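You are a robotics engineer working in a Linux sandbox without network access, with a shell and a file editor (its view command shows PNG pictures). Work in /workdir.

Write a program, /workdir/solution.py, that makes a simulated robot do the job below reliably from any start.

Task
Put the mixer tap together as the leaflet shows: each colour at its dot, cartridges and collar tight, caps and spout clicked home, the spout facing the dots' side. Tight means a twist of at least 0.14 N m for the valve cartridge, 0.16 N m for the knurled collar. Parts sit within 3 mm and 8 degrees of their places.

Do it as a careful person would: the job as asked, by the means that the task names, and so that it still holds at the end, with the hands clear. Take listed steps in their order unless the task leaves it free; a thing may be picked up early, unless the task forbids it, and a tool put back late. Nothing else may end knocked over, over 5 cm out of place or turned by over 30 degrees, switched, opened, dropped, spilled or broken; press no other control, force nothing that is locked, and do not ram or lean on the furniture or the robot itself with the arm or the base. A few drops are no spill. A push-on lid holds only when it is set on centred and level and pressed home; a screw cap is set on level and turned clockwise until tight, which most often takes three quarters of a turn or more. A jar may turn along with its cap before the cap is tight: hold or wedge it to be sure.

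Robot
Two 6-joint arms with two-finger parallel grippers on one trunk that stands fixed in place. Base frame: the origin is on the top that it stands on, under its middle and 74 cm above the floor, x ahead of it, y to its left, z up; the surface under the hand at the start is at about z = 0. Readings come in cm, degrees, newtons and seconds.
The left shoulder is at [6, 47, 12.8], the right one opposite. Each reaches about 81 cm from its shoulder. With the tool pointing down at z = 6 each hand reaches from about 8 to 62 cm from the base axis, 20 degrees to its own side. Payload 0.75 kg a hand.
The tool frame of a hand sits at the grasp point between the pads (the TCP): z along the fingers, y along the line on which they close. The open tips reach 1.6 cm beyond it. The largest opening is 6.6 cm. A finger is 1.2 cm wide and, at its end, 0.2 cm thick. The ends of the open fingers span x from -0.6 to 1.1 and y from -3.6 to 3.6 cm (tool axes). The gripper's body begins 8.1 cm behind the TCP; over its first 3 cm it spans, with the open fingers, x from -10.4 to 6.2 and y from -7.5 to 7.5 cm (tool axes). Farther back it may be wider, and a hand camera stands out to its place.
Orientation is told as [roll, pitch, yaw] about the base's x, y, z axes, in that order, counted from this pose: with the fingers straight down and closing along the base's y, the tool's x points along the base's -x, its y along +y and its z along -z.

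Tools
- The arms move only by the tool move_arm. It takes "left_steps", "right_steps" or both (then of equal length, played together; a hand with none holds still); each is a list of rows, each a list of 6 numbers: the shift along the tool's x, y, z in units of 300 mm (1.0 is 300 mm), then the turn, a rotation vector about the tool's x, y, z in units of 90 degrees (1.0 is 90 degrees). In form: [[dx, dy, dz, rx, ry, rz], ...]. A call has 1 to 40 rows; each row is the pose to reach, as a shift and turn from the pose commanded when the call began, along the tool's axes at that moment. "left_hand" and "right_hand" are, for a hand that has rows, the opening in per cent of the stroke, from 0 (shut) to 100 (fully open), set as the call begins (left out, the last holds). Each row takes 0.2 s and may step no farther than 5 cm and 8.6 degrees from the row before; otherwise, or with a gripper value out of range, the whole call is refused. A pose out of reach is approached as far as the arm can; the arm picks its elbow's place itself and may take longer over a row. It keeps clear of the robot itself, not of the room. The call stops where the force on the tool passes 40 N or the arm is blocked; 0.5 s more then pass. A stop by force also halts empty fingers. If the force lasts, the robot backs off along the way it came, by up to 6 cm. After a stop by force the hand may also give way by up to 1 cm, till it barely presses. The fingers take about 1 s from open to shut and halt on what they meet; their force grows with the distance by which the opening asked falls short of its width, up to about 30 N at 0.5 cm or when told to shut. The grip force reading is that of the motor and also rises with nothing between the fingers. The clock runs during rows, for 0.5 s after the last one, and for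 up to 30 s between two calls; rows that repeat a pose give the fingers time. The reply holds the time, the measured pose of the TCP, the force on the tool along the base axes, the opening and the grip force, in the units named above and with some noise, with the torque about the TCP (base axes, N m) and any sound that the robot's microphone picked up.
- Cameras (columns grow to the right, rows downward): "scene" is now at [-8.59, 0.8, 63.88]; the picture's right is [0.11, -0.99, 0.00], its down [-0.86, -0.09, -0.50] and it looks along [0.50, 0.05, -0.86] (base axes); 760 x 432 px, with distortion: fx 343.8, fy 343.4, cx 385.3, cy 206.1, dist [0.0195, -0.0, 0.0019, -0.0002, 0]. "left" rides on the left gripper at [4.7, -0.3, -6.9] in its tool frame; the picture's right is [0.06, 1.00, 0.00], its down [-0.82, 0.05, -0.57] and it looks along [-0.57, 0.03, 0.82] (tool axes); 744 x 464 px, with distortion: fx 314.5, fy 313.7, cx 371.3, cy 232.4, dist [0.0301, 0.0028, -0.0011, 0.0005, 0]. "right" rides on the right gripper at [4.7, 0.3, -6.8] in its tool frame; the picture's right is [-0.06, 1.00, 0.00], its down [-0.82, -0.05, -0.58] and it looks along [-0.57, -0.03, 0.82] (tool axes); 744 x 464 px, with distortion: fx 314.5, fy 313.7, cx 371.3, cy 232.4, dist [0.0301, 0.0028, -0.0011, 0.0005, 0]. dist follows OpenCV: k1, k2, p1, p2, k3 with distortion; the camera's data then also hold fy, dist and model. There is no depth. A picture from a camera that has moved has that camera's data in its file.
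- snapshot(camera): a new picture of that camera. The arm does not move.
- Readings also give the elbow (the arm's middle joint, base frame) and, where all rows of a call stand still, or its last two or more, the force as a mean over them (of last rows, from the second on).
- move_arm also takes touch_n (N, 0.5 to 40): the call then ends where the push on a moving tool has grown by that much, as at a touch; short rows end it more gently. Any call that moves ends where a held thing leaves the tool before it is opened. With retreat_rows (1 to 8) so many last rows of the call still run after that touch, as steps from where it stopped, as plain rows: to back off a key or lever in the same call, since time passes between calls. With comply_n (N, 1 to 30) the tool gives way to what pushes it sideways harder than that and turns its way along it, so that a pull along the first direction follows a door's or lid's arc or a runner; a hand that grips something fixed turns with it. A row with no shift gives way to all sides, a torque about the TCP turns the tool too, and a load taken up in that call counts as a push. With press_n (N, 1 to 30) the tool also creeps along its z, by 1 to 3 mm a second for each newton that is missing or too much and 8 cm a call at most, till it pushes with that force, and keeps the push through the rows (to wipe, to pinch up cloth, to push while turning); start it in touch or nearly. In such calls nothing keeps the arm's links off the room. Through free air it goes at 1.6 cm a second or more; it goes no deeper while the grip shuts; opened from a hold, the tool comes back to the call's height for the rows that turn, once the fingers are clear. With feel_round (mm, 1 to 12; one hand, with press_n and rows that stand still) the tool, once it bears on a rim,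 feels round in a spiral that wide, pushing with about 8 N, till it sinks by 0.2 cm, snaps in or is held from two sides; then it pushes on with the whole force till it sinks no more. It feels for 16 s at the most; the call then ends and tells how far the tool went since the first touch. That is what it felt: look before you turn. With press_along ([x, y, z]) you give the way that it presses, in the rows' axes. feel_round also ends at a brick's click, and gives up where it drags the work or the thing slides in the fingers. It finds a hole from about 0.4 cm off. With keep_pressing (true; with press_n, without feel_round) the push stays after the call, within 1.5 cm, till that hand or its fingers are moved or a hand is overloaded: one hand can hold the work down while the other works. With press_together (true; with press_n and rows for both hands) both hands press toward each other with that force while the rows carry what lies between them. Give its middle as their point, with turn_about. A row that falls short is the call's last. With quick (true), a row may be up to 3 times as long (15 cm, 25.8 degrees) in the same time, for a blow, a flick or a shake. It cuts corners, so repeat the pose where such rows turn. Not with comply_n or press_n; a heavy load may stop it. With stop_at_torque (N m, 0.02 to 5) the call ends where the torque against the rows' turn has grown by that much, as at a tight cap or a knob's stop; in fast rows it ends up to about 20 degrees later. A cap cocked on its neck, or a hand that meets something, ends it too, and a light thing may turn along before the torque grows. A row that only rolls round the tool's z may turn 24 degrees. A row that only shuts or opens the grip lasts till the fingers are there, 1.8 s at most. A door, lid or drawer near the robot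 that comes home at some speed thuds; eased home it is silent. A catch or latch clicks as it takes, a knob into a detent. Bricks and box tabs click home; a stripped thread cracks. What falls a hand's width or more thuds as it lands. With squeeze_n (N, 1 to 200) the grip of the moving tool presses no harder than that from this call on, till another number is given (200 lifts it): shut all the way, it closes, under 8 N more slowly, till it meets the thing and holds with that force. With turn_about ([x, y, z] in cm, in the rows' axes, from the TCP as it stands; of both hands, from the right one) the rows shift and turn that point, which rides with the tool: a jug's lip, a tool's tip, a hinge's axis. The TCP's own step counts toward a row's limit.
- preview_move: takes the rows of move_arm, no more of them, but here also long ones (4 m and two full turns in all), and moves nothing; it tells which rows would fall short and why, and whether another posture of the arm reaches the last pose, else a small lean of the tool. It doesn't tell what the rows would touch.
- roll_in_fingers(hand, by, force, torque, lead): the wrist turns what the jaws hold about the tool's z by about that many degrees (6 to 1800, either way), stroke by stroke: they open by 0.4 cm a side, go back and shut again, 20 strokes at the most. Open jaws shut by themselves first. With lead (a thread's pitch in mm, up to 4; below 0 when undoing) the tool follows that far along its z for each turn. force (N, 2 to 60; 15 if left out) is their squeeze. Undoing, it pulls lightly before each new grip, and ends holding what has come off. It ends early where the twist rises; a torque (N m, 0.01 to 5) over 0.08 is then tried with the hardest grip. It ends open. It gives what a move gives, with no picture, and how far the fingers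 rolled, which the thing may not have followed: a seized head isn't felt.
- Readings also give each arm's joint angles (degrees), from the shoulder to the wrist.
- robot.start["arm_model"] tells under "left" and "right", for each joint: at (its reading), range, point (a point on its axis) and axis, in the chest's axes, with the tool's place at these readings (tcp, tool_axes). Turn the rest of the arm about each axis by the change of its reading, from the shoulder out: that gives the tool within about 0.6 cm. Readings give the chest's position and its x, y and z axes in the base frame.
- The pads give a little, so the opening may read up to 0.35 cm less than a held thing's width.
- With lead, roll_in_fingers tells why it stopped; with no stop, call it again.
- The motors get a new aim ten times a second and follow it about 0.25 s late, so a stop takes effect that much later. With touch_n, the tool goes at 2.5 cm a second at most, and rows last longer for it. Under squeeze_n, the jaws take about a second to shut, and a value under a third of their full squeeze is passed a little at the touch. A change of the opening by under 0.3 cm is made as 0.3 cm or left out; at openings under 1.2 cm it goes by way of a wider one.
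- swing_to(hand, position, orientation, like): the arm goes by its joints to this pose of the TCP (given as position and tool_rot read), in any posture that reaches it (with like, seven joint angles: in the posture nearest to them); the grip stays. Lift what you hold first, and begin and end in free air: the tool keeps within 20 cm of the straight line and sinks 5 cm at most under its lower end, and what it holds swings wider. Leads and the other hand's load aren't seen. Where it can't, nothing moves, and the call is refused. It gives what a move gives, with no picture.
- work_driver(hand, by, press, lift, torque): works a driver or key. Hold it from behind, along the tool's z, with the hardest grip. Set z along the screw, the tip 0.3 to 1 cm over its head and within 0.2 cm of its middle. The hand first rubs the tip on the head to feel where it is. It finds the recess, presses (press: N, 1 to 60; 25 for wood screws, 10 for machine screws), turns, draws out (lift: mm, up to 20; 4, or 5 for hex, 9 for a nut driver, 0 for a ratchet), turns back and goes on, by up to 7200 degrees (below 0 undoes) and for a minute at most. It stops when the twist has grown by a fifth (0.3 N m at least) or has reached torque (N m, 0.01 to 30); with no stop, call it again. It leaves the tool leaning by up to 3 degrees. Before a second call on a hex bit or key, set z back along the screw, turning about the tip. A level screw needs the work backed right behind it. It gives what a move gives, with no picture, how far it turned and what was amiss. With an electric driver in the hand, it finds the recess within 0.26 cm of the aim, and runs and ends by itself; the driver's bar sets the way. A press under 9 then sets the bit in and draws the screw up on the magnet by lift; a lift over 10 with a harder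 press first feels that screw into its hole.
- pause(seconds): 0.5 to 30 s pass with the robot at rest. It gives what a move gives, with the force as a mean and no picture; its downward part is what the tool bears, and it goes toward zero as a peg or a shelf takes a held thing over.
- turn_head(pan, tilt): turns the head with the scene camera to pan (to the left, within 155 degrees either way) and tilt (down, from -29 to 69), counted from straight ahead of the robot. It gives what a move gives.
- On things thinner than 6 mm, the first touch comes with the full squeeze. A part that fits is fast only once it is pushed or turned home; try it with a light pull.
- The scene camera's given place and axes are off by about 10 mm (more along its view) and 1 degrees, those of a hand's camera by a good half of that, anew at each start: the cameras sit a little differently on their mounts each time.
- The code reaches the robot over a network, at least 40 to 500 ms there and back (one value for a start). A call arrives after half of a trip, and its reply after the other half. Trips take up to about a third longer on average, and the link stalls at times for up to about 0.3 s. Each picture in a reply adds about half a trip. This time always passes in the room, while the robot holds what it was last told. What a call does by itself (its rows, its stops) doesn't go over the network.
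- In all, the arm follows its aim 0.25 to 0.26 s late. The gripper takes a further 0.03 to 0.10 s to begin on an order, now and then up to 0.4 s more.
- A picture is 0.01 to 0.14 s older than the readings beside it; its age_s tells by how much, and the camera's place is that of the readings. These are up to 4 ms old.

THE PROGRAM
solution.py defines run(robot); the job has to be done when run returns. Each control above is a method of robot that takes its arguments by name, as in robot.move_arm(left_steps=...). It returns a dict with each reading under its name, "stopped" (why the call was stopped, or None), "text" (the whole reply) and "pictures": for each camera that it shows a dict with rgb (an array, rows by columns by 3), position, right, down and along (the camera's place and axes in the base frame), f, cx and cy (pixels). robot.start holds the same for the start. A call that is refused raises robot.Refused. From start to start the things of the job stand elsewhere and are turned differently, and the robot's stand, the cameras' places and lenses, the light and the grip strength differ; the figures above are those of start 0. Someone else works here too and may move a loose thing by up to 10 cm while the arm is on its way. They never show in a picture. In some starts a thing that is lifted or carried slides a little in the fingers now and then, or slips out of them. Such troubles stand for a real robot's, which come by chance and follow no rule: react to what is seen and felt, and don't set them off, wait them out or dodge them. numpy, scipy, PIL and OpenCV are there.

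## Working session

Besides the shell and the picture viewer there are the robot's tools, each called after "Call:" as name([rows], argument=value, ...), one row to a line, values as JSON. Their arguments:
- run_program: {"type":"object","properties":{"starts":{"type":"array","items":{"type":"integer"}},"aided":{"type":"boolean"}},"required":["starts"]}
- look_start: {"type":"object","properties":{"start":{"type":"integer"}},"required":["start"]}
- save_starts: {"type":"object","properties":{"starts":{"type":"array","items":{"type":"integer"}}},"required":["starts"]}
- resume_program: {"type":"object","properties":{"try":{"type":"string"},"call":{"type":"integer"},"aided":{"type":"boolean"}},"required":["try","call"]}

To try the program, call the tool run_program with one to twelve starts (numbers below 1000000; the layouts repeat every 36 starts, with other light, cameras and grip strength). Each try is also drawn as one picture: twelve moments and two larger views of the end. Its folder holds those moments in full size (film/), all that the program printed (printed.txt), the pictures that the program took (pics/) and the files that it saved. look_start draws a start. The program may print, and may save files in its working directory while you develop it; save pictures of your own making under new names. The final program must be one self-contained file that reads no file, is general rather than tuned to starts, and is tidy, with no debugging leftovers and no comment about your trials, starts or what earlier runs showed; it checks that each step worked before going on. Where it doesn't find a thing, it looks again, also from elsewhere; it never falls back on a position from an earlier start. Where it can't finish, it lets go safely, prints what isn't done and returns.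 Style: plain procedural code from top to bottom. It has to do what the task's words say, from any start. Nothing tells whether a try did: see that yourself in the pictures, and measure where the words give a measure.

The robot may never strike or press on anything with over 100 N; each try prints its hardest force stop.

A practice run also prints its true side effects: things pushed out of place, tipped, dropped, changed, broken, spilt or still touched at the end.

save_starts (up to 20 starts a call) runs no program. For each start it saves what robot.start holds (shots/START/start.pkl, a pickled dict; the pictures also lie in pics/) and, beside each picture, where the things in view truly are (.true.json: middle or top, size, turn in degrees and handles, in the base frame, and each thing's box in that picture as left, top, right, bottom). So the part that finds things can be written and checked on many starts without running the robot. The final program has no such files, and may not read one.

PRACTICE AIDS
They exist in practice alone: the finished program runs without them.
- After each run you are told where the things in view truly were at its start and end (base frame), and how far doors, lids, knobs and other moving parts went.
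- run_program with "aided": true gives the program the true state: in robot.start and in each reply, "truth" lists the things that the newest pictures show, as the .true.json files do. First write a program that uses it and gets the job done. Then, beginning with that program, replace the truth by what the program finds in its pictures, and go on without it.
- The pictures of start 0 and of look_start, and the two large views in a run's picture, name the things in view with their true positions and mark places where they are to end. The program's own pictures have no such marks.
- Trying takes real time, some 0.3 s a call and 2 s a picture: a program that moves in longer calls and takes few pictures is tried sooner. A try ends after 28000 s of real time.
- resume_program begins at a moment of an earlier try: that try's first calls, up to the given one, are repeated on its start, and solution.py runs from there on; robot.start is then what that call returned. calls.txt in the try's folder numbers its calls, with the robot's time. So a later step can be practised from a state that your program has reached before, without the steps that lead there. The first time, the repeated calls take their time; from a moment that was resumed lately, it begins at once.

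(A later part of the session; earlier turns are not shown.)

```bash
cd /workdir && ls && wc -l src/*.py && cat src/a_base.py src/c_shapes.py src/d_find.py
```

```text
__pycache__
an.py
ba.py
build.sh
dev.py
exp
final.sh
fing.py
fing2.py
fr.py
geo.py
kin.py
lg.py
lm.py
meas.py
mkcal.py
pics
plot.py
runs
shots
show_ba.py
showlog.py
solution.py
src
st.sh
start0
t1.py
t10.py
t11.py
t12.py
t13.py
t14.py
t15.py
t16.py
t17.py
t18.py
t19.py
t2.py
t20.py
t21.py
t22.py
t23.py
t24.py
t25.py
t26.py
t27.py
t28.py
t29.py
t3.py
t30.py
t31.py
t32.py
t33.py
t34.py
t35.py
t36.py
t37.py
t38.py
t39.py
t4.py
t40.py
t41.py
t42.py
t43.py
t44.py
t45.py
t46.py
t47.py
t48.py
t5.py
t6.py
t7.py
t8.py
t9.py
tmp
tools_mont.py
  121 src/a_base.py
  182 src/b_calib.py
  190 src/c_shapes.py
  217 src/d_find.py
  168 src/e_move.py
  272 src/e_plan.py
  541 src/f_job.py
 1691 total
import re
from contextlib import suppress

import cv2
import numpy as np
from scipy.optimize import least_squares
from scipy.sparse import coo_matrix
from scipy.sparse.csgraph import connected_components
from scipy.spatial import cKDTree
from scipy.spatial.transform import Rotation

# ---------------------------------------------------------------- arm geometry (cm, degrees)

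SIDE = {'left': -1, 'right': 1}
UPPER_ARM, FOREARM, HAND_LENGTH, ELBOW_BEND = 30.585, 30.0, 19.97, 11.23
JOINT_LOW = np.array([-60, -100, 24, -150, 12, -170])
JOINT_HIGH = np.array([74.5, 67, 168, 150, 122, 170])
FULL_OPENING = 6.6
DOWN = np.diag([-1.0, 1.0, -1.0])
UP = np.array([0.0, 0.0, 1.0])
ARM = {}


def turn(axis, degrees):
    """Rotation matrices about the x, y or z axis (0, 1, 2)."""
    angle = np.radians(degrees)
    i, j = (axis + 1) % 3, (axis + 2) % 3
    R = np.zeros(np.shape(angle) + (3, 3))
    R[..., axis, axis] = 1
    R[..., i, i] = R[..., j, j] = np.cos(angle)
    R[..., j, i] = np.sin(angle)
    R[..., i, j] = -np.sin(angle)
    return R


def frame(R=np.eye(3), p=(0, 0, 0)):
    T = np.zeros(np.broadcast_shapes(np.shape(R)[:-2], np.shape(p)[:-1]) + (4, 4))
    T[..., :3, :3], T[..., :3, 3], T[..., 3, 3] = R, p, 1
    return T


def twist(v):
    """The frame given by a shift and a rotation vector."""
    return frame(Rotation.from_rotvec(v[3:6], degrees=True).as_matrix(), v[:3])


def rotvec(R):
    return Rotation.from_matrix(R[..., :3, :3]).as_rotvec(degrees=True)


def carry(T, points):
    return points @ np.swapaxes(T[..., :3, :3], -1, -2) + T[..., None, :3, 3]


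def shifted(T, shift):
    return frame(p=shift) @ T


def length(v):
    return np.linalg.norm(v, axis=-1)


def wrap(degrees, period=360):
    return (degrees + period / 2) % period - period / 2


def heading_of(T):
    return np.degrees(np.arctan2(T[..., 1, 0], T[..., 0, 0]))


def tip_frame(p, heading, pitch=0.0):
    """Fingertips at p, closing level and across the heading; a negative pitch leans them along it."""
    return frame(turn(2, heading) @ turn(1, pitch) @ DOWN, p)


def shoulder(hand):
    return np.array([6.0, -47.0 * SIDE[hand], 12.8])


def forward(hand, q):
    """Tool frame and elbow for the joint angles q."""
    s = SIDE[hand]
    plane = turn(2, s * q[..., 0])
    fore = plane @ turn(1, q[..., 1] + q[..., 2])
    R = fore @ turn(2, s * q[..., 3]) @ turn(1, q[..., 4]) @ turn(2, s * q[..., 5])
    elbow = shoulder(hand) + UPPER_ARM * (plane @ turn(1, q[..., 1] + ELBOW_BEND))[..., 2]
    return frame(R, elbow + FOREARM * fore[..., 2] + HAND_LENGTH * R[..., 2]), elbow


def inverse(hand, T):
    """Joint angles for tool frames, elbow up; what lies beyond reach gets a stretched elbow."""
    s = SIDE[hand]
    wrist = T[..., :3, 3] - HAND_LENGTH * T[..., :3, 2] - shoulder(hand)
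    heading = np.degrees(np.arctan2(wrist[..., 1], wrist[..., 0]))
    bend = np.arccos(np.clip((length(wrist) ** 2 - UPPER_ARM ** 2 - FOREARM ** 2) / (2 * UPPER_ARM * FOREARM), -1, 1))
    lean = np.degrees(np.arctan2(length(wrist[..., :2]), wrist[..., 2])
                      - np.arctan2(FOREARM * np.sin(bend), UPPER_ARM + FOREARM * np.cos(bend)))
    bend = np.degrees(bend)
    M = np.swapaxes(turn(2, heading) @ turn(1, lean + bend), -1, -2) @ T[..., :3, :3]
    return np.stack([s * heading, lean - ELBOW_BEND, bend + ELBOW_BEND,
                     s * np.degrees(np.arctan2(M[..., 1, 2], M[..., 0, 2])),
                     np.degrees(np.arccos(np.clip(M[..., 2, 2], -1, 1))),
                     s * np.degrees(np.arctan2(M[..., 2, 1], -M[..., 2, 0]))], -1)


def flange(hand, q):
    """Where the tool truly is for the joint readings q."""
    return ARM[hand]['base'] @ forward(hand, q + ARM[hand]['offset'])[0]


def tips(hand, q=None):
    return flange(hand, ARM[hand]['q'] if q is None else q) @ ARM[hand]['tips']


def joints_for(hand, T):
    arm = ARM[hand]
    return inverse(hand, np.linalg.inv(arm['base']) @ T @ np.linalg.inv(arm['tips'])) - arm['offset']


def in_range(q, spare=0.0):
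    return ((q > JOINT_LOW + spare) & (q < JOINT_HIGH - spare)).all(-1)


# ---------------------------------------------------------------- the things, as sets of round solids

def solid(start, end, radius, colour='chrome', hole=0.0, taper=None, rims=True):
    """A cylinder or cone between two points; plain numbers are heights on the z axis."""
    start, end = [np.array(p, float) if np.ndim(p) else p * UP for p in (start, end)]
    axis = (end - start) / length(end - start)
    across = np.cross([0.36, 0.48, 0.8], axis)
    across /= length(across)
    return {'T': frame(np.c_[across, np.cross(axis, across), axis], start), 'height': length(end - start),
            'radii': (radius, taper or radius), 'hole': hole, 'colour': colour, 'rims': rims}


def moved(shape, T):
    return [dict(s, T=T @ s['T']) for s in shape]


def arch(degrees):
    return np.array([ARCH_RADIUS * (1 - np.cos(np.radians(degrees))), 0, ARCH_HEIGHT + ARCH_RADIUS * np.sin(np.radians(degrees))])


ARCH_RADIUS, ARCH_HEIGHT, BOSS_SPACING = 4.3, 10.2, 7.5
SHAPES = {
    'seat seal': [solid(0, 0.8, 0.9, 'black', 0.42)],
    'base ring': [solid(0, 0.8, 2.3, 'black', 1.6)],
    'shroud': [solid(0, 3.0, 2.0, hole=1.6), solid(3.0, 3.4, 2.0, hole=0.5, taper=1.6)],
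    'handle': [solid(0, 1.6, 1.1, hole=0.52)] + [
        solid(UP + a * d, UP + b * d, r, rims=False) for d in turn(2, np.arange(4) * 90)[..., 0]
        for a, b, r in ((1.1, 2.0, 0.35), (2.05, 2.75, 0.52))],
    'strainer': [solid(0, 0.8, 1.25, 'green')],
    'bush': [solid(0, 1.4, 1.25, 'white', 0.95)],
    'spout seal': [solid(0, 0.8, 1.25, 'orange', 0.97)],
    'collar': [solid(0, 1.2, 2.2, hole=1.85), solid(1.2, 1.8, 2.2, hole=0.98, taper=2.12)],
    'spout': [solid(2.6, 3.5, 1.3), solid(3.5, ARCH_HEIGHT, 0.9, rims=False),
              solid(arch(180), arch(180) - 2.7 * UP, 0.95, rims=False)]
    + [solid(arch(a), arch(a + 20), 0.9, rims=False) for a in range(0, 180, 20)],
    'spigot': [solid(0.2, 2.6, 0.85, 'brass'), solid(2.6, 3.5, 1.3), solid(3.5, ARCH_HEIGHT, 0.9, rims=False)],
    'stand': [solid(0, 2.6, 2.5, 'dark')],
    'middle boss': [solid(4.4, 7.4, 1.77, 'brass', 1.37)],
}
for tint in ('red', 'blue'):
    SHAPES[tint + ' boss'] = [solid(4.4, 6.4, 1.46, 'brass', 1.04)]
    SHAPES[tint + ' cap'] = [solid(0, 0.8, 0.9, tint), solid(0.8, 1.2, 0.9, tint, taper=0.7)]
    SHAPES[tint + ' cartridge'] = [solid(0, 1.2, 0.9, 'brass'), solid(1.2, 2.4, 1.35, 'brass'),
                                   solid(2.4, 3.0, 1.2, tint), solid(3.0, 5.8, 0.4, 'brass')]
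SHAPES['bosses'] = (SHAPES['middle boss'] + moved(SHAPES['red boss'], frame(p=[0, BOSS_SPACING, 0]))
                    + moved(SHAPES['blue boss'], frame(p=[0, -BOSS_SPACING, 0])))


# ---------------------------------------------------------------- finding shapes in pictures

# Mean and spread of log(red / green), log(green / blue) and log brightness, as compared with the table.
COLOURS = {
    'wood': [[0.10, 0.16, 0.0], [0.08, 0.15, 0.3]], 'dark': [[0.15, 0.12, -0.8], [0.12, 0.17, 0.35]],
    'black': [[-0.08, -0.08, -0.7], [0.1, 0.12, 0.55]], 'white': [[-0.06, -0.08, 0.35], [0.08, 0.1, 0.3]],
    'green': [[-0.75, 0.45, -0.3], [0.2, 0.2, 0.6]], 'orange': [[0.42, 0.54, -0.1], [0.12, 0.17, 0.35]],
    'brass': [[0.22, 0.95, -0.4], [0.13, 0.3, 0.45]], 'red': [[0.85, 0.1, -0.45], [0.3, 0.18, 0.55]],
    'blue': [[-0.52, -0.68, -0.25], [0.22, 0.2, 0.5]],
}
LABEL = {name: k + 1 for k, name in enumerate(COLOURS)}


def prepare(view):
    """Add to a view the direction of its edges and its colours as compared with the table's."""
    if 'edges' in view:
        return view
    view['clear'] = clear_pixels(view)
    log = np.log(cv2.GaussianBlur(view['rgb'].astype(np.float32), (0, 0), 0.8) + 10)
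    gx, gy = cv2.Sobel(log, -1, 1, 0) / 8, cv2.Sobel(log, -1, 0, 1) / 8
    xx, yy, xy = (gx * gx).mean(2), (gy * gy).mean(2), (gx * gy).mean(2)
    edges = np.dstack([xx - yy, 2 * xy]) * (view['clear'] / (xx + yy + 0.045 ** 2))[..., None]
    view['edges'] = np.round(edges * 127).astype(np.int16)
    colours = np.dstack([log[..., 0] - log[..., 1], log[..., 1] - log[..., 2], log.mean(2)])
    small, weight = colours[2::4, 2::4], view['clear'][2::4, 2::4]
    weight = weight * np.exp(-((small[..., :2] - [0.26, 0.36]) ** 2 / [0.15 ** 2, 0.2 ** 2]).sum(2)).astype(np.float32) + np.float32(1e-9)
    table = cv2.GaussianBlur(small * weight[..., None], (0, 0), 15) / cv2.GaussianBlur(weight, (0, 0), 15)[..., None]
    colours -= cv2.resize(table, colours.shape[1::-1]) * np.float32([0.5, 0.5, 1])
    misfit = [(((colours - mean) / spread) ** 2) @ np.float32([0.5] * 3) + np.log(spread).sum()
              for mean, spread in np.float32(list(COLOURS.values()))]
    view['colours'] = (np.argmin(misfit, 0) + 1).astype(np.uint8) * view['clear']
    return view


def without_edges_of(points, view):
    """The view with no edges where it shows the things that these points fill."""
    columns, rows = project(prepare(view), points).T
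    height, width = view['clear'].shape
    covered = np.histogram2d(rows, columns, (height, width), ((0, height), (0, width)))[0]
    return dict(view, edges=view['edges'] * (cv2.blur(covered, (11, 11)) < 0.001)[..., None])


def hidden(points, eye, shape):
    """Which points some solid of the shape hides from the eye."""
    T = np.array([s['T'] for s in shape])
    p = (points - T[:, None, :3, 3]) @ T[:, :3, :3]
    d = ((eye - points) / length(eye - points)[:, None]) @ T[:, :3, :3] + 1e-9
    height, outer, hole = np.array([[s['height'], min(s['radii']), s['hole']] for s in shape]).T[..., None]
    ends = np.sort([-p[..., 2] / d[..., 2], (height - p[..., 2]) / d[..., 2]], 0)
    a, b, c = (d[..., :2] ** 2).sum(2), (p * d)[..., :2].sum(2), (p[..., :2] ** 2).sum(2)
    inside = []
    for radius in (outer - 0.03, hole + 0.03 * (hole > 0)):
        half = np.sqrt(np.maximum(b * b - a * (c - radius ** 2), 0))
        inside.append(np.maximum(np.minimum((half - b) / a, ends[1]) - np.maximum((-half - b) / a, np.maximum(ends[0], 0)), 0))
    return (inside[0] - inside[1] > 0.06).any(0)


def outline(shape, eye, spacing, others=()):
    """What the eye sees of a shape: edge points with their directions, and surface points with their colours."""
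    edges, skin, colours = [], [], []
    for s in shape:
        (r0, r1), height, hole = s['radii'], s['height'], s['hole']
        angles = np.linspace(0, 2 * np.pi, max(int(6.3 * r0 / spacing), 8), endpoint=False)
        out, onward = [np.c_[np.cos(a), np.sin(a), 0 * a] for a in (angles, angles + np.pi / 2)]
        e = (eye - s['T'][:3, 3]) @ s['T'][:3, :3]
        found = []
        if s['rims']:
            found = [[r * out + z * UP, onward] for r, z in ((r0, 0), (r1, height))[r0 != r1:]]
            found += [[hole * out + height * (e[2] > 0) * UP, onward]] * (hole > 0)
        share = (np.arange(int(height / spacing + 0.5))[:, None] + 0.5) / max(int(height / spacing + 0.5), 1)
        if r0 == r1 and length(e[:2]) > 1.2 * r0:
            for a in np.arctan2(e[1], e[0]) + np.array([-1, 1]) * np.arccos(r0 / length(e[:2])):
                found.append([[r0 * np.cos(a), r0 * np.sin(a), 0] + share * height * UP, 0 * share + UP])
        edges += [np.stack([carry(s['T'], p), d @ s['T'][:3, :3].T], 1) for p, d in found]
        if s['colour'] != 'chrome':
            top = out[::2] * (r1 + hole) / 2 + height * (e[2] > 0) * UP
            side = out[out @ e > 0.35 * length(e)] * (r0 + r1) / 2 + height / 2 * UP
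            skin.append(carry(s['T'], np.r_[top[:len(top) * int(abs(e[2]) > 0.3 * length(e))], side]))
            colours += [LABEL[s['colour']]] * len(skin[-1])
    edges, skin = np.concatenate(edges), np.concatenate(skin + [np.zeros((0, 3))])
    seen = ~hidden(np.r_[edges[:, 0], skin], eye, list(shape) + list(others))
    return edges[seen[:len(edges)]], skin[seen[len(edges):]], np.array(colours)[seen[len(edges):]]


def likeness(shape, poses, views, others=(), spacing=0.3):
    """How well the views show the shape at each of some nearby poses, by edges and colours: 0 to 1."""
    middle, sums, weights = poses[len(poses) // 2], np.zeros((2, len(poses))), np.zeros((2, 1))
    back = np.linalg.inv(middle)
    for view in views:
        edges, skin, colours = outline(shape, carry(back, view['T'][None, :3, 3])[0], spacing, moved(others, back))
        at = project(view, carry(middle, np.r_[edges[:, 0], skin]))
        clear = sample(prepare(view)['clear'], at) > 0
        along = project(view, carry(middle, edges[:, 0] + 0.01 * edges[:, 1])) - at[:len(edges)]
        angle = 2 * np.arctan2(along[:, 1], along[:, 0])
        pixels = project(view, carry(poses, np.r_[edges[:, 0], skin]))
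        across = -np.c_[np.cos(angle), np.sin(angle)] * clear[:len(edges), None] / 127
        sums[0] += (sample(view['edges'], pixels[:, :len(edges)]) * across).sum((1, 2))
        sums[1] += (sample(view['colours'], pixels[:, len(edges):]) == colours) @ (1.0 * clear[len(edges):])
        weights[:, 0] += clear[:len(edges)].sum(), clear[len(edges):].sum()
    edges, colours = (sums + [[0], [1]]) / (weights + [[8], [1]])
    return edges * (0.3 + 0.7 * colours)


def fit(shape, pose, views, spans, step, others=(), rounds=3):
    """Search round a pose for the best likeness. Each span is a shift and a turn about the pose's origin, either way."""
    spans = np.array(spans, float)
    size = max(length(s['T'][:3, 3]) + s['radii'][0] for s in shape)
    reach = length(spans[:, :3]) + np.radians(length(spans[:, 3:])) * size
    for _ in range(rounds):
        counts = np.ceil(reach / step - 1e-6).astype(int)
        grid = np.stack(np.meshgrid(*[np.linspace(-1, 1, 2 * n + 1) for n in counts], indexing='ij'), -1).reshape(-1, len(spans)) @ spans
        poses = frame(Rotation.from_rotvec(grid[:, 3:], degrees=True).as_matrix() @ pose[:3, :3], pose[:3, 3] + grid[:, :3])
        scores = likeness(shape, poses, views, others, np.clip(3 * step, 0.15, 0.5))
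        pose, spans, reach, step = poses[scores.argmax()], spans / counts[:, None] * 0.8, reach / counts * 0.8, step * 0.4
    return pose, scores.max()


def sliding(cm, degrees=0):
    """Spans for a thing that slides, and perhaps turns, on a level surface."""
    return [[cm, 0, 0, 0, 0, 0], [0, cm, 0, 0, 0, 0]] + [[0, 0, 0, 0, 0, degrees]] * (degrees > 0)


def best_views(views, point, count):
    """The views that show the surroundings of a point largest."""
    around = point + 1.2 * turn(2, np.arange(4) * 90)[..., 0]
    views = [v for v in views if sample(prepare(v)['clear'], project(v, around)).all() and v['T'][2, 3] > point[2] + 3]
    return sorted(views, key=lambda v: length(v['T'][:3, 3] - point) ** 2 / (v['T'][2, 3] - point[2]))[:count]


def plan_view(views, grid):
    """For level points: how much the views show there of edges (0) and of each colour (its label)."""
    total, weights = np.zeros(grid.shape[:2] + (len(LABEL) + 1,)), 1e-9
    for view in views:
        pixels, sight = project(prepare(view), grid), view['T'][:3, 3] - grid
        labels = sample(view['colours'], pixels)
        weight = (labels > 0) * np.maximum(sight[..., 2] / length(sight) - 0.4, 0) / length(sight)
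        shares = 1.0 * (labels[..., None] == np.arange(len(LABEL) + 1))
        shares[..., 0] = length(sample(view['edges'], pixels) / 127)
        total, weights = total + shares * weight[..., None], weights + weight
    return total / weights[..., None]


# ---------------------------------------------------------------- finding the things on the table

CELL = 0.3
TABLE = np.stack(np.meshgrid(np.arange(-6, 70, CELL), np.arange(-56, 70, CELL), [0.0], indexing='ij'), -1)[:, :, 0]
BOARD = np.array([[-5.1, -12, 0], [4.2, 12, 2.4]])
SHEET = np.array([21, 29.7, 0])  # the leaflet's upper corner
RACK = np.array([[-2, -7.5, 0], [2, 7.5, 1.3]])
TYPICAL_LIKENESS = {'strainer': 0.7, 'spout seal': 0.65, 'red cartridge': 0.35, 'blue cartridge': 0.35, 'red cap': 0.6,
                    'blue cap': 0.6, 'base ring': 0.5, 'seat seal': 0.65, 'collar': 0.58, 'handle': 0.42, 'shroud': 0.53,
                    'bush': 0.65, 'spout': 0.4}
LANDMARKS = ['strainer', 'spout seal', 'red cap', 'blue cap'] + ['seat seal', 'base ring'] * 2
WORLD = {}


def blurred(image, cm):
    return cv2.GaussianBlur(image, (0, 0), cm / CELL)


def peaks(evidence, count, apart):
    """The places on the table with the most evidence."""
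    evidence, least, spots = evidence.copy(), 0.02 * evidence.max(), []
    while len(spots) < count and evidence.max() > least:
        spots.append(TABLE.reshape(-1, 3)[evidence.argmax()])
        evidence[length(TABLE - spots[-1]) < apart] = 0
    return spots


def patches(image, size):
    return np.maximum(blurred(image, size) - blurred(image, size + 2), 0)


def likely_spots(name, plan, cells, count, thorough):
    """Where the plan view has a patch of edges and of the colours that suit a thing; for chrome, or to be thorough,
    also where it has edges of any colour, or crisp ones."""
    shape = SHAPES['stand' if name == 'spout' else name]
    size, labels = 0.8 * max(s['radii'][0] for s in shape), {LABEL[s['colour']] for s in shape if s['colour'] in LABEL}
    edges, spots = patches(plan[..., 0], size) * cells, []
    if labels:
        spots += peaks(edges * np.prod([patches(plan[..., label], size) for label in labels], 0), count, 2)
    if thorough or not labels:
        crisp = patches(np.abs(plan[..., 0] - blurred(plan[..., 0], 0.5)), 1.2)
        spots += peaks(edges, 2 * count, 2) + peaks(crisp * cells, count, 2)
    return spots


def yawed(angles):
    return frame(turn(2, np.array(angles, float)))


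def resting_poses(name):
    """The ways in which a thing may be lying about, with its middle over the origin."""
    if 'cartridge' in name:
        return np.r_[yawed(range(0, 360, 15)) @ frame(turn(1, 90), [-2.9, 0, 1.35]), yawed([0])]
    if name == 'shroud':
        return np.r_[yawed(range(0, 360, 15)) @ frame(turn(1, 90), [-2, 0, 1.95]), yawed([0]), [frame(DOWN, 3.4 * UP)]]
    if name == 'spout':
        return yawed(range(0, 360, 10)) @ frame(turn(1, 3), [-0.07, 0, 0])
    return yawed({'handle': range(0, 90, 10), 'bosses': range(-90, 90, 6)}.get(name, [0]))


def recognise(name, spot, views, reach=1.0):
    """The likeliest pose of a thing near a spot, and its likeness."""
    shape, near, rests = SHAPES[name], best_views(views, spot, 4), resting_poses(name)
    core = [s for s in shape if length(s['T'][:2, 3]) + length(s['T'][:2, 2]) < 0.01]
    if name in ('handle', 'spout'):
        pose, score = fit(core, frame(p=spot), near, sliding(reach), 0.2, rounds=1)
        spot, reach = pose[:3, 3], 0.2
        if score < 0.15:
            return pose, 0
    pose = max((fit(shape, shifted(rest, spot), near, sliding(reach), 0.2, rounds=1) for rest in rests), key=lambda f: f[1])[0]
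    return fit(shape, pose, near, sliding(0.3, 6 * (len(rests) > 1)), 0.12)


def middle_of(name, pose):
    return carry(pose, np.mean([s['T'][:3, 3] + s['T'][:3, 2] * s['height'] / 2 for s in SHAPES[name]], 0)[None])[0]


def sight_landmarks(views, things, reach):
    """Sightings of the things' middles, each measured in one view alone, and their heights."""
    sightings, heights = [], {}
    for thing in things:
        name, pose, landmark, rows = thing['name'], thing['pose'], -1 - len(heights), []
        for view in best_views(views, pose[:3, 3], 10):
            own, score = fit(SHAPES[name], pose, [view], sliding(reach), 0.15)
            seen = (middle_of(name, own) - view['T'][:3, 3]) @ view['T'][:3, :3]
            if score > 0.4:
                rows.append([view['number'], landmark, *(seen[:2] / seen[2])])
        if len(rows) >= 2:
            sightings, heights[landmark] = sightings + rows, middle_of(name, pose)[2]
    return np.array(sightings).reshape(-1, 4), heights


def find_leaflet(points):
    """The leaflet's frame (x along its foot from its middle, y up its face), from the features on it."""
    points = points[points[:, 2] > 1]
    trios = points[np.random.default_rng(0).integers(len(points), size=(400, 3))]
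    normals = np.cross(trios[:, 1] - trios[:, 0], trios[:, 2] - trios[:, 0])
    flat = np.abs(((points - trios[:, :1]) * normals[:, None]).sum(2)) < 0.4 * length(normals)[:, None]
    points = points[flat[flat.sum(1).argmax()]]
    normal = np.linalg.svd(points - points.mean(0))[2][2]
    normal *= np.sign(normal[2])
    foot = np.cross(UP, normal) / length(normal[:2])
    slope = np.cross(normal, foot)
    ends = np.percentile((points - points.mean(0)) @ foot, [1.5, 98.5])
    origin = points.mean(0) + foot * ends.mean() - slope * points[:, 2].mean() / slope[2]
    WORLD['leaflet'] = frame(np.c_[foot, slope, normal], origin)


def centre_leaflet(views):
    """Shift the leaflet's frame along its foot till both side edges lie on steps from white to the browner room."""
    shifts, steps = np.arange(-4, 4, 0.1), 0
    for way in (-1, 1):
        strip = carry(WORLD['leaflet'], np.stack(np.meshgrid(shifts + way * SHEET[0], np.arange(1, 14, 0.5), [0]), -1)[:, :, 0])
        for view in views:
            pixels = project(view, strip)
            colours, seen = np.log(sample(view['rgb'], pixels) + 10.0), sample(prepare(view)['clear'], pixels)
            paleness = 2 * colours[..., 2] - colours[..., 0]
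            steps += way * ((paleness[:, :-6] - paleness[:, 6:]).clip(-0.4, 0.4) * seen[:, :-6] * seen[:, 6:]).sum(0)
    WORLD['leaflet'] = WORLD['leaflet'] @ frame(p=[shifts[steps.argmax() + 3], 0, 0])


def within(T, low, high):
    """The cells of the table within a rectangle that lies along the x axis of T."""
    offset = (TABLE - T[:3, 3]) @ turn(2, heading_of(T))[:, :2]
    return ((offset > low) & (offset < high)).all(-1)


def open_table():
    """The cells of the table where loose things can lie."""
    cells = ~within(WORLD['leaflet'], [1 - SHEET[0], 0], [SHEET[0] - 1, 40]) & (length(TABLE) > 6)
    for hand in SIDE:
        offset = (TABLE - shoulder(hand))[..., :2]
        cells &= (length(offset) > 11.5) & ((offset[..., 0] > 0) | (offset[..., 1] * SIDE[hand] > 8))
    for name, corners in (('tap', BOARD), ('rack', RACK)):
        if name in WORLD:
            cells &= ~within(WORLD[name], *corners[:, :2])
    return cells


def find_tap(views):
    """The tap's frame, with the dots toward -x, and the side of each colour."""
    brass = blurred(plan_view(views, TABLE + 5.5 * UP)[..., LABEL['brass']] * open_table(), 1.2)
    tap, score = max((recognise('bosses', spot, views, 1.6) for spot in peaks(brass, 7, 4)), key=lambda f: f[1])
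    for pose in tap @ yawed([0, 180]):
        dots = carry(pose, np.array([[[-4 + dx, y, 2.4] for dx in (-0.4, 0, 0.4)] for y in (-BOSS_SPACING, BOSS_SPACING)]))
        shares = plan_view(views, dots).mean(1)[:, [LABEL['red'], LABEL['blue']]]
        red = int(shares[1, 0] + shares[0, 1] > shares[0, 0] + shares[1, 1])
        if score > 0.15 and min(shares[red, 0], shares[1 - red, 1]) > 0.15:
            WORLD.update(tap=pose, bosses={'red': (2 * red - 1) * BOSS_SPACING, 'blue': (1 - 2 * red) * BOSS_SPACING, 'middle': 0})
    DEBUG['tap'] = score, shares  # DEBUG


def find_rack(views):
    """The frame of the low rack: where edges best make up all four sides of its outline."""
    edges = plan_view(views, TABLE + RACK[1, 2] * UP)[..., 0]
    edges, half, tries = (edges - blurred(edges, 1)) * open_table(), RACK[1, :2], []
    for yaw in range(-90, 90, 3):
        offset = CELL * np.stack(np.meshgrid(*[np.arange(-28, 29)] * 2, indexing='ij'), -1) @ turn(2, yaw)[:2, :2]
        sides = [(np.abs(offset[..., k] - way * half[k]) < 0.35) & (np.abs(offset[..., 1 - k]) < half[1 - k])
                 for k in (0, 1) for way in (-1, 1)]
        sides = np.array([cv2.filter2D(edges, -1, side / side.sum()) for side in sides])
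        score = sides.min(0) + sides.mean(0)
        tries.append((score.max(), frame(turn(2, yaw), TABLE.reshape(-1, 3)[score.argmax()])))
    DEBUG['rack'] = max(t[0] for t in tries)  # DEBUG
    rough, corners = max(tries, key=lambda t: t[0])[1], RACK[1] * [[1, 1, 1], [1, -1, 1], [-1, -1, 1], [-1, 1, 1]]
    brim = [solid(a, b, 0.02, rims=False) for a, b in zip(corners, np.roll(corners, 1, 0))]
    WORLD['rack'] = fit(brim, rough, best_views(views, rough[:3, 3], 8), sliding(0.6, 5), 0.15)[0]
    DEBUG['rough'] = rough  # DEBUG


def footprint(name, pose, margin):
    """The cells of the table under and round a thing."""
    cells = np.zeros(TABLE.shape[:2], bool)
    for s in moved(SHAPES[name], pose):
        for point in carry(s['T'], np.linspace(0, s['height'], 3)[:, None] * UP):
            cells |= length((TABLE - point)[..., :2]) < s['radii'][0] + margin
    return cells


def find_things(views, names, known=(), area=True, count=10, standards=(0.75, 0.45)):
    """Search the table for things of these names, apart from the known ones: first for those that show clearly, then
    more thoroughly, and asking for less likeness, for the rest. Returns those that were found."""
    missing, found, plans, tries = list(names), list(known), {}, []
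    for thorough, standard in enumerate(standards):
        cells = open_table() & area
        for thing in found:
            cells &= ~footprint(thing['name'], thing['pose'], 0.3)
        for name in dict.fromkeys(missing):
            level = 3.2 if name == 'shroud' else 1.1
            if level not in plans:
                plans[level] = plan_view(views, TABLE + level * UP)
            spots = likely_spots(name, plans[level], cells, count, thorough)
            tries += [(*recognise(name, spot, views, 1.8), name) for spot in spots]
        DEBUG['tries'] = tries  # DEBUG
        for pose, score, name in sorted(tries, key=lambda t: -t[1] / TYPICAL_LIKENESS[t[2]]):
            apart = all(length((middle_of(name, pose) - middle_of(thing['name'], thing['pose']))[:2]) > 2.2 for thing in found)
            if name in missing and apart and score > standard * TYPICAL_LIKENESS[name]:
                found.append({'name': name, 'pose': pose})
                found[-1]['score'] = score / TYPICAL_LIKENESS[name]  # DEBUG
                missing.remove(name)
    return found[len(known):]


def calibrate(views):
    """Work out both arms' errors from the survey: by the fingers, by features, and by parts of known height."""
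    for hand in SIDE:
        sight_fingers(hand, [view for view in views if view['hand'] == hand])
    for number, view in enumerate(views):
        view['number'] = number
    features = match_features(views)
    find_leaflet(adjust(views, features, {}))
    for reach in (2, 0.6):
        sightings, heights = sight_landmarks(views, find_things(views, LANDMARKS, count=4, standards=[0.45]), reach)
        find_leaflet(adjust(views, np.r_[features, sightings], heights))
    centre_leaflet(views)
```

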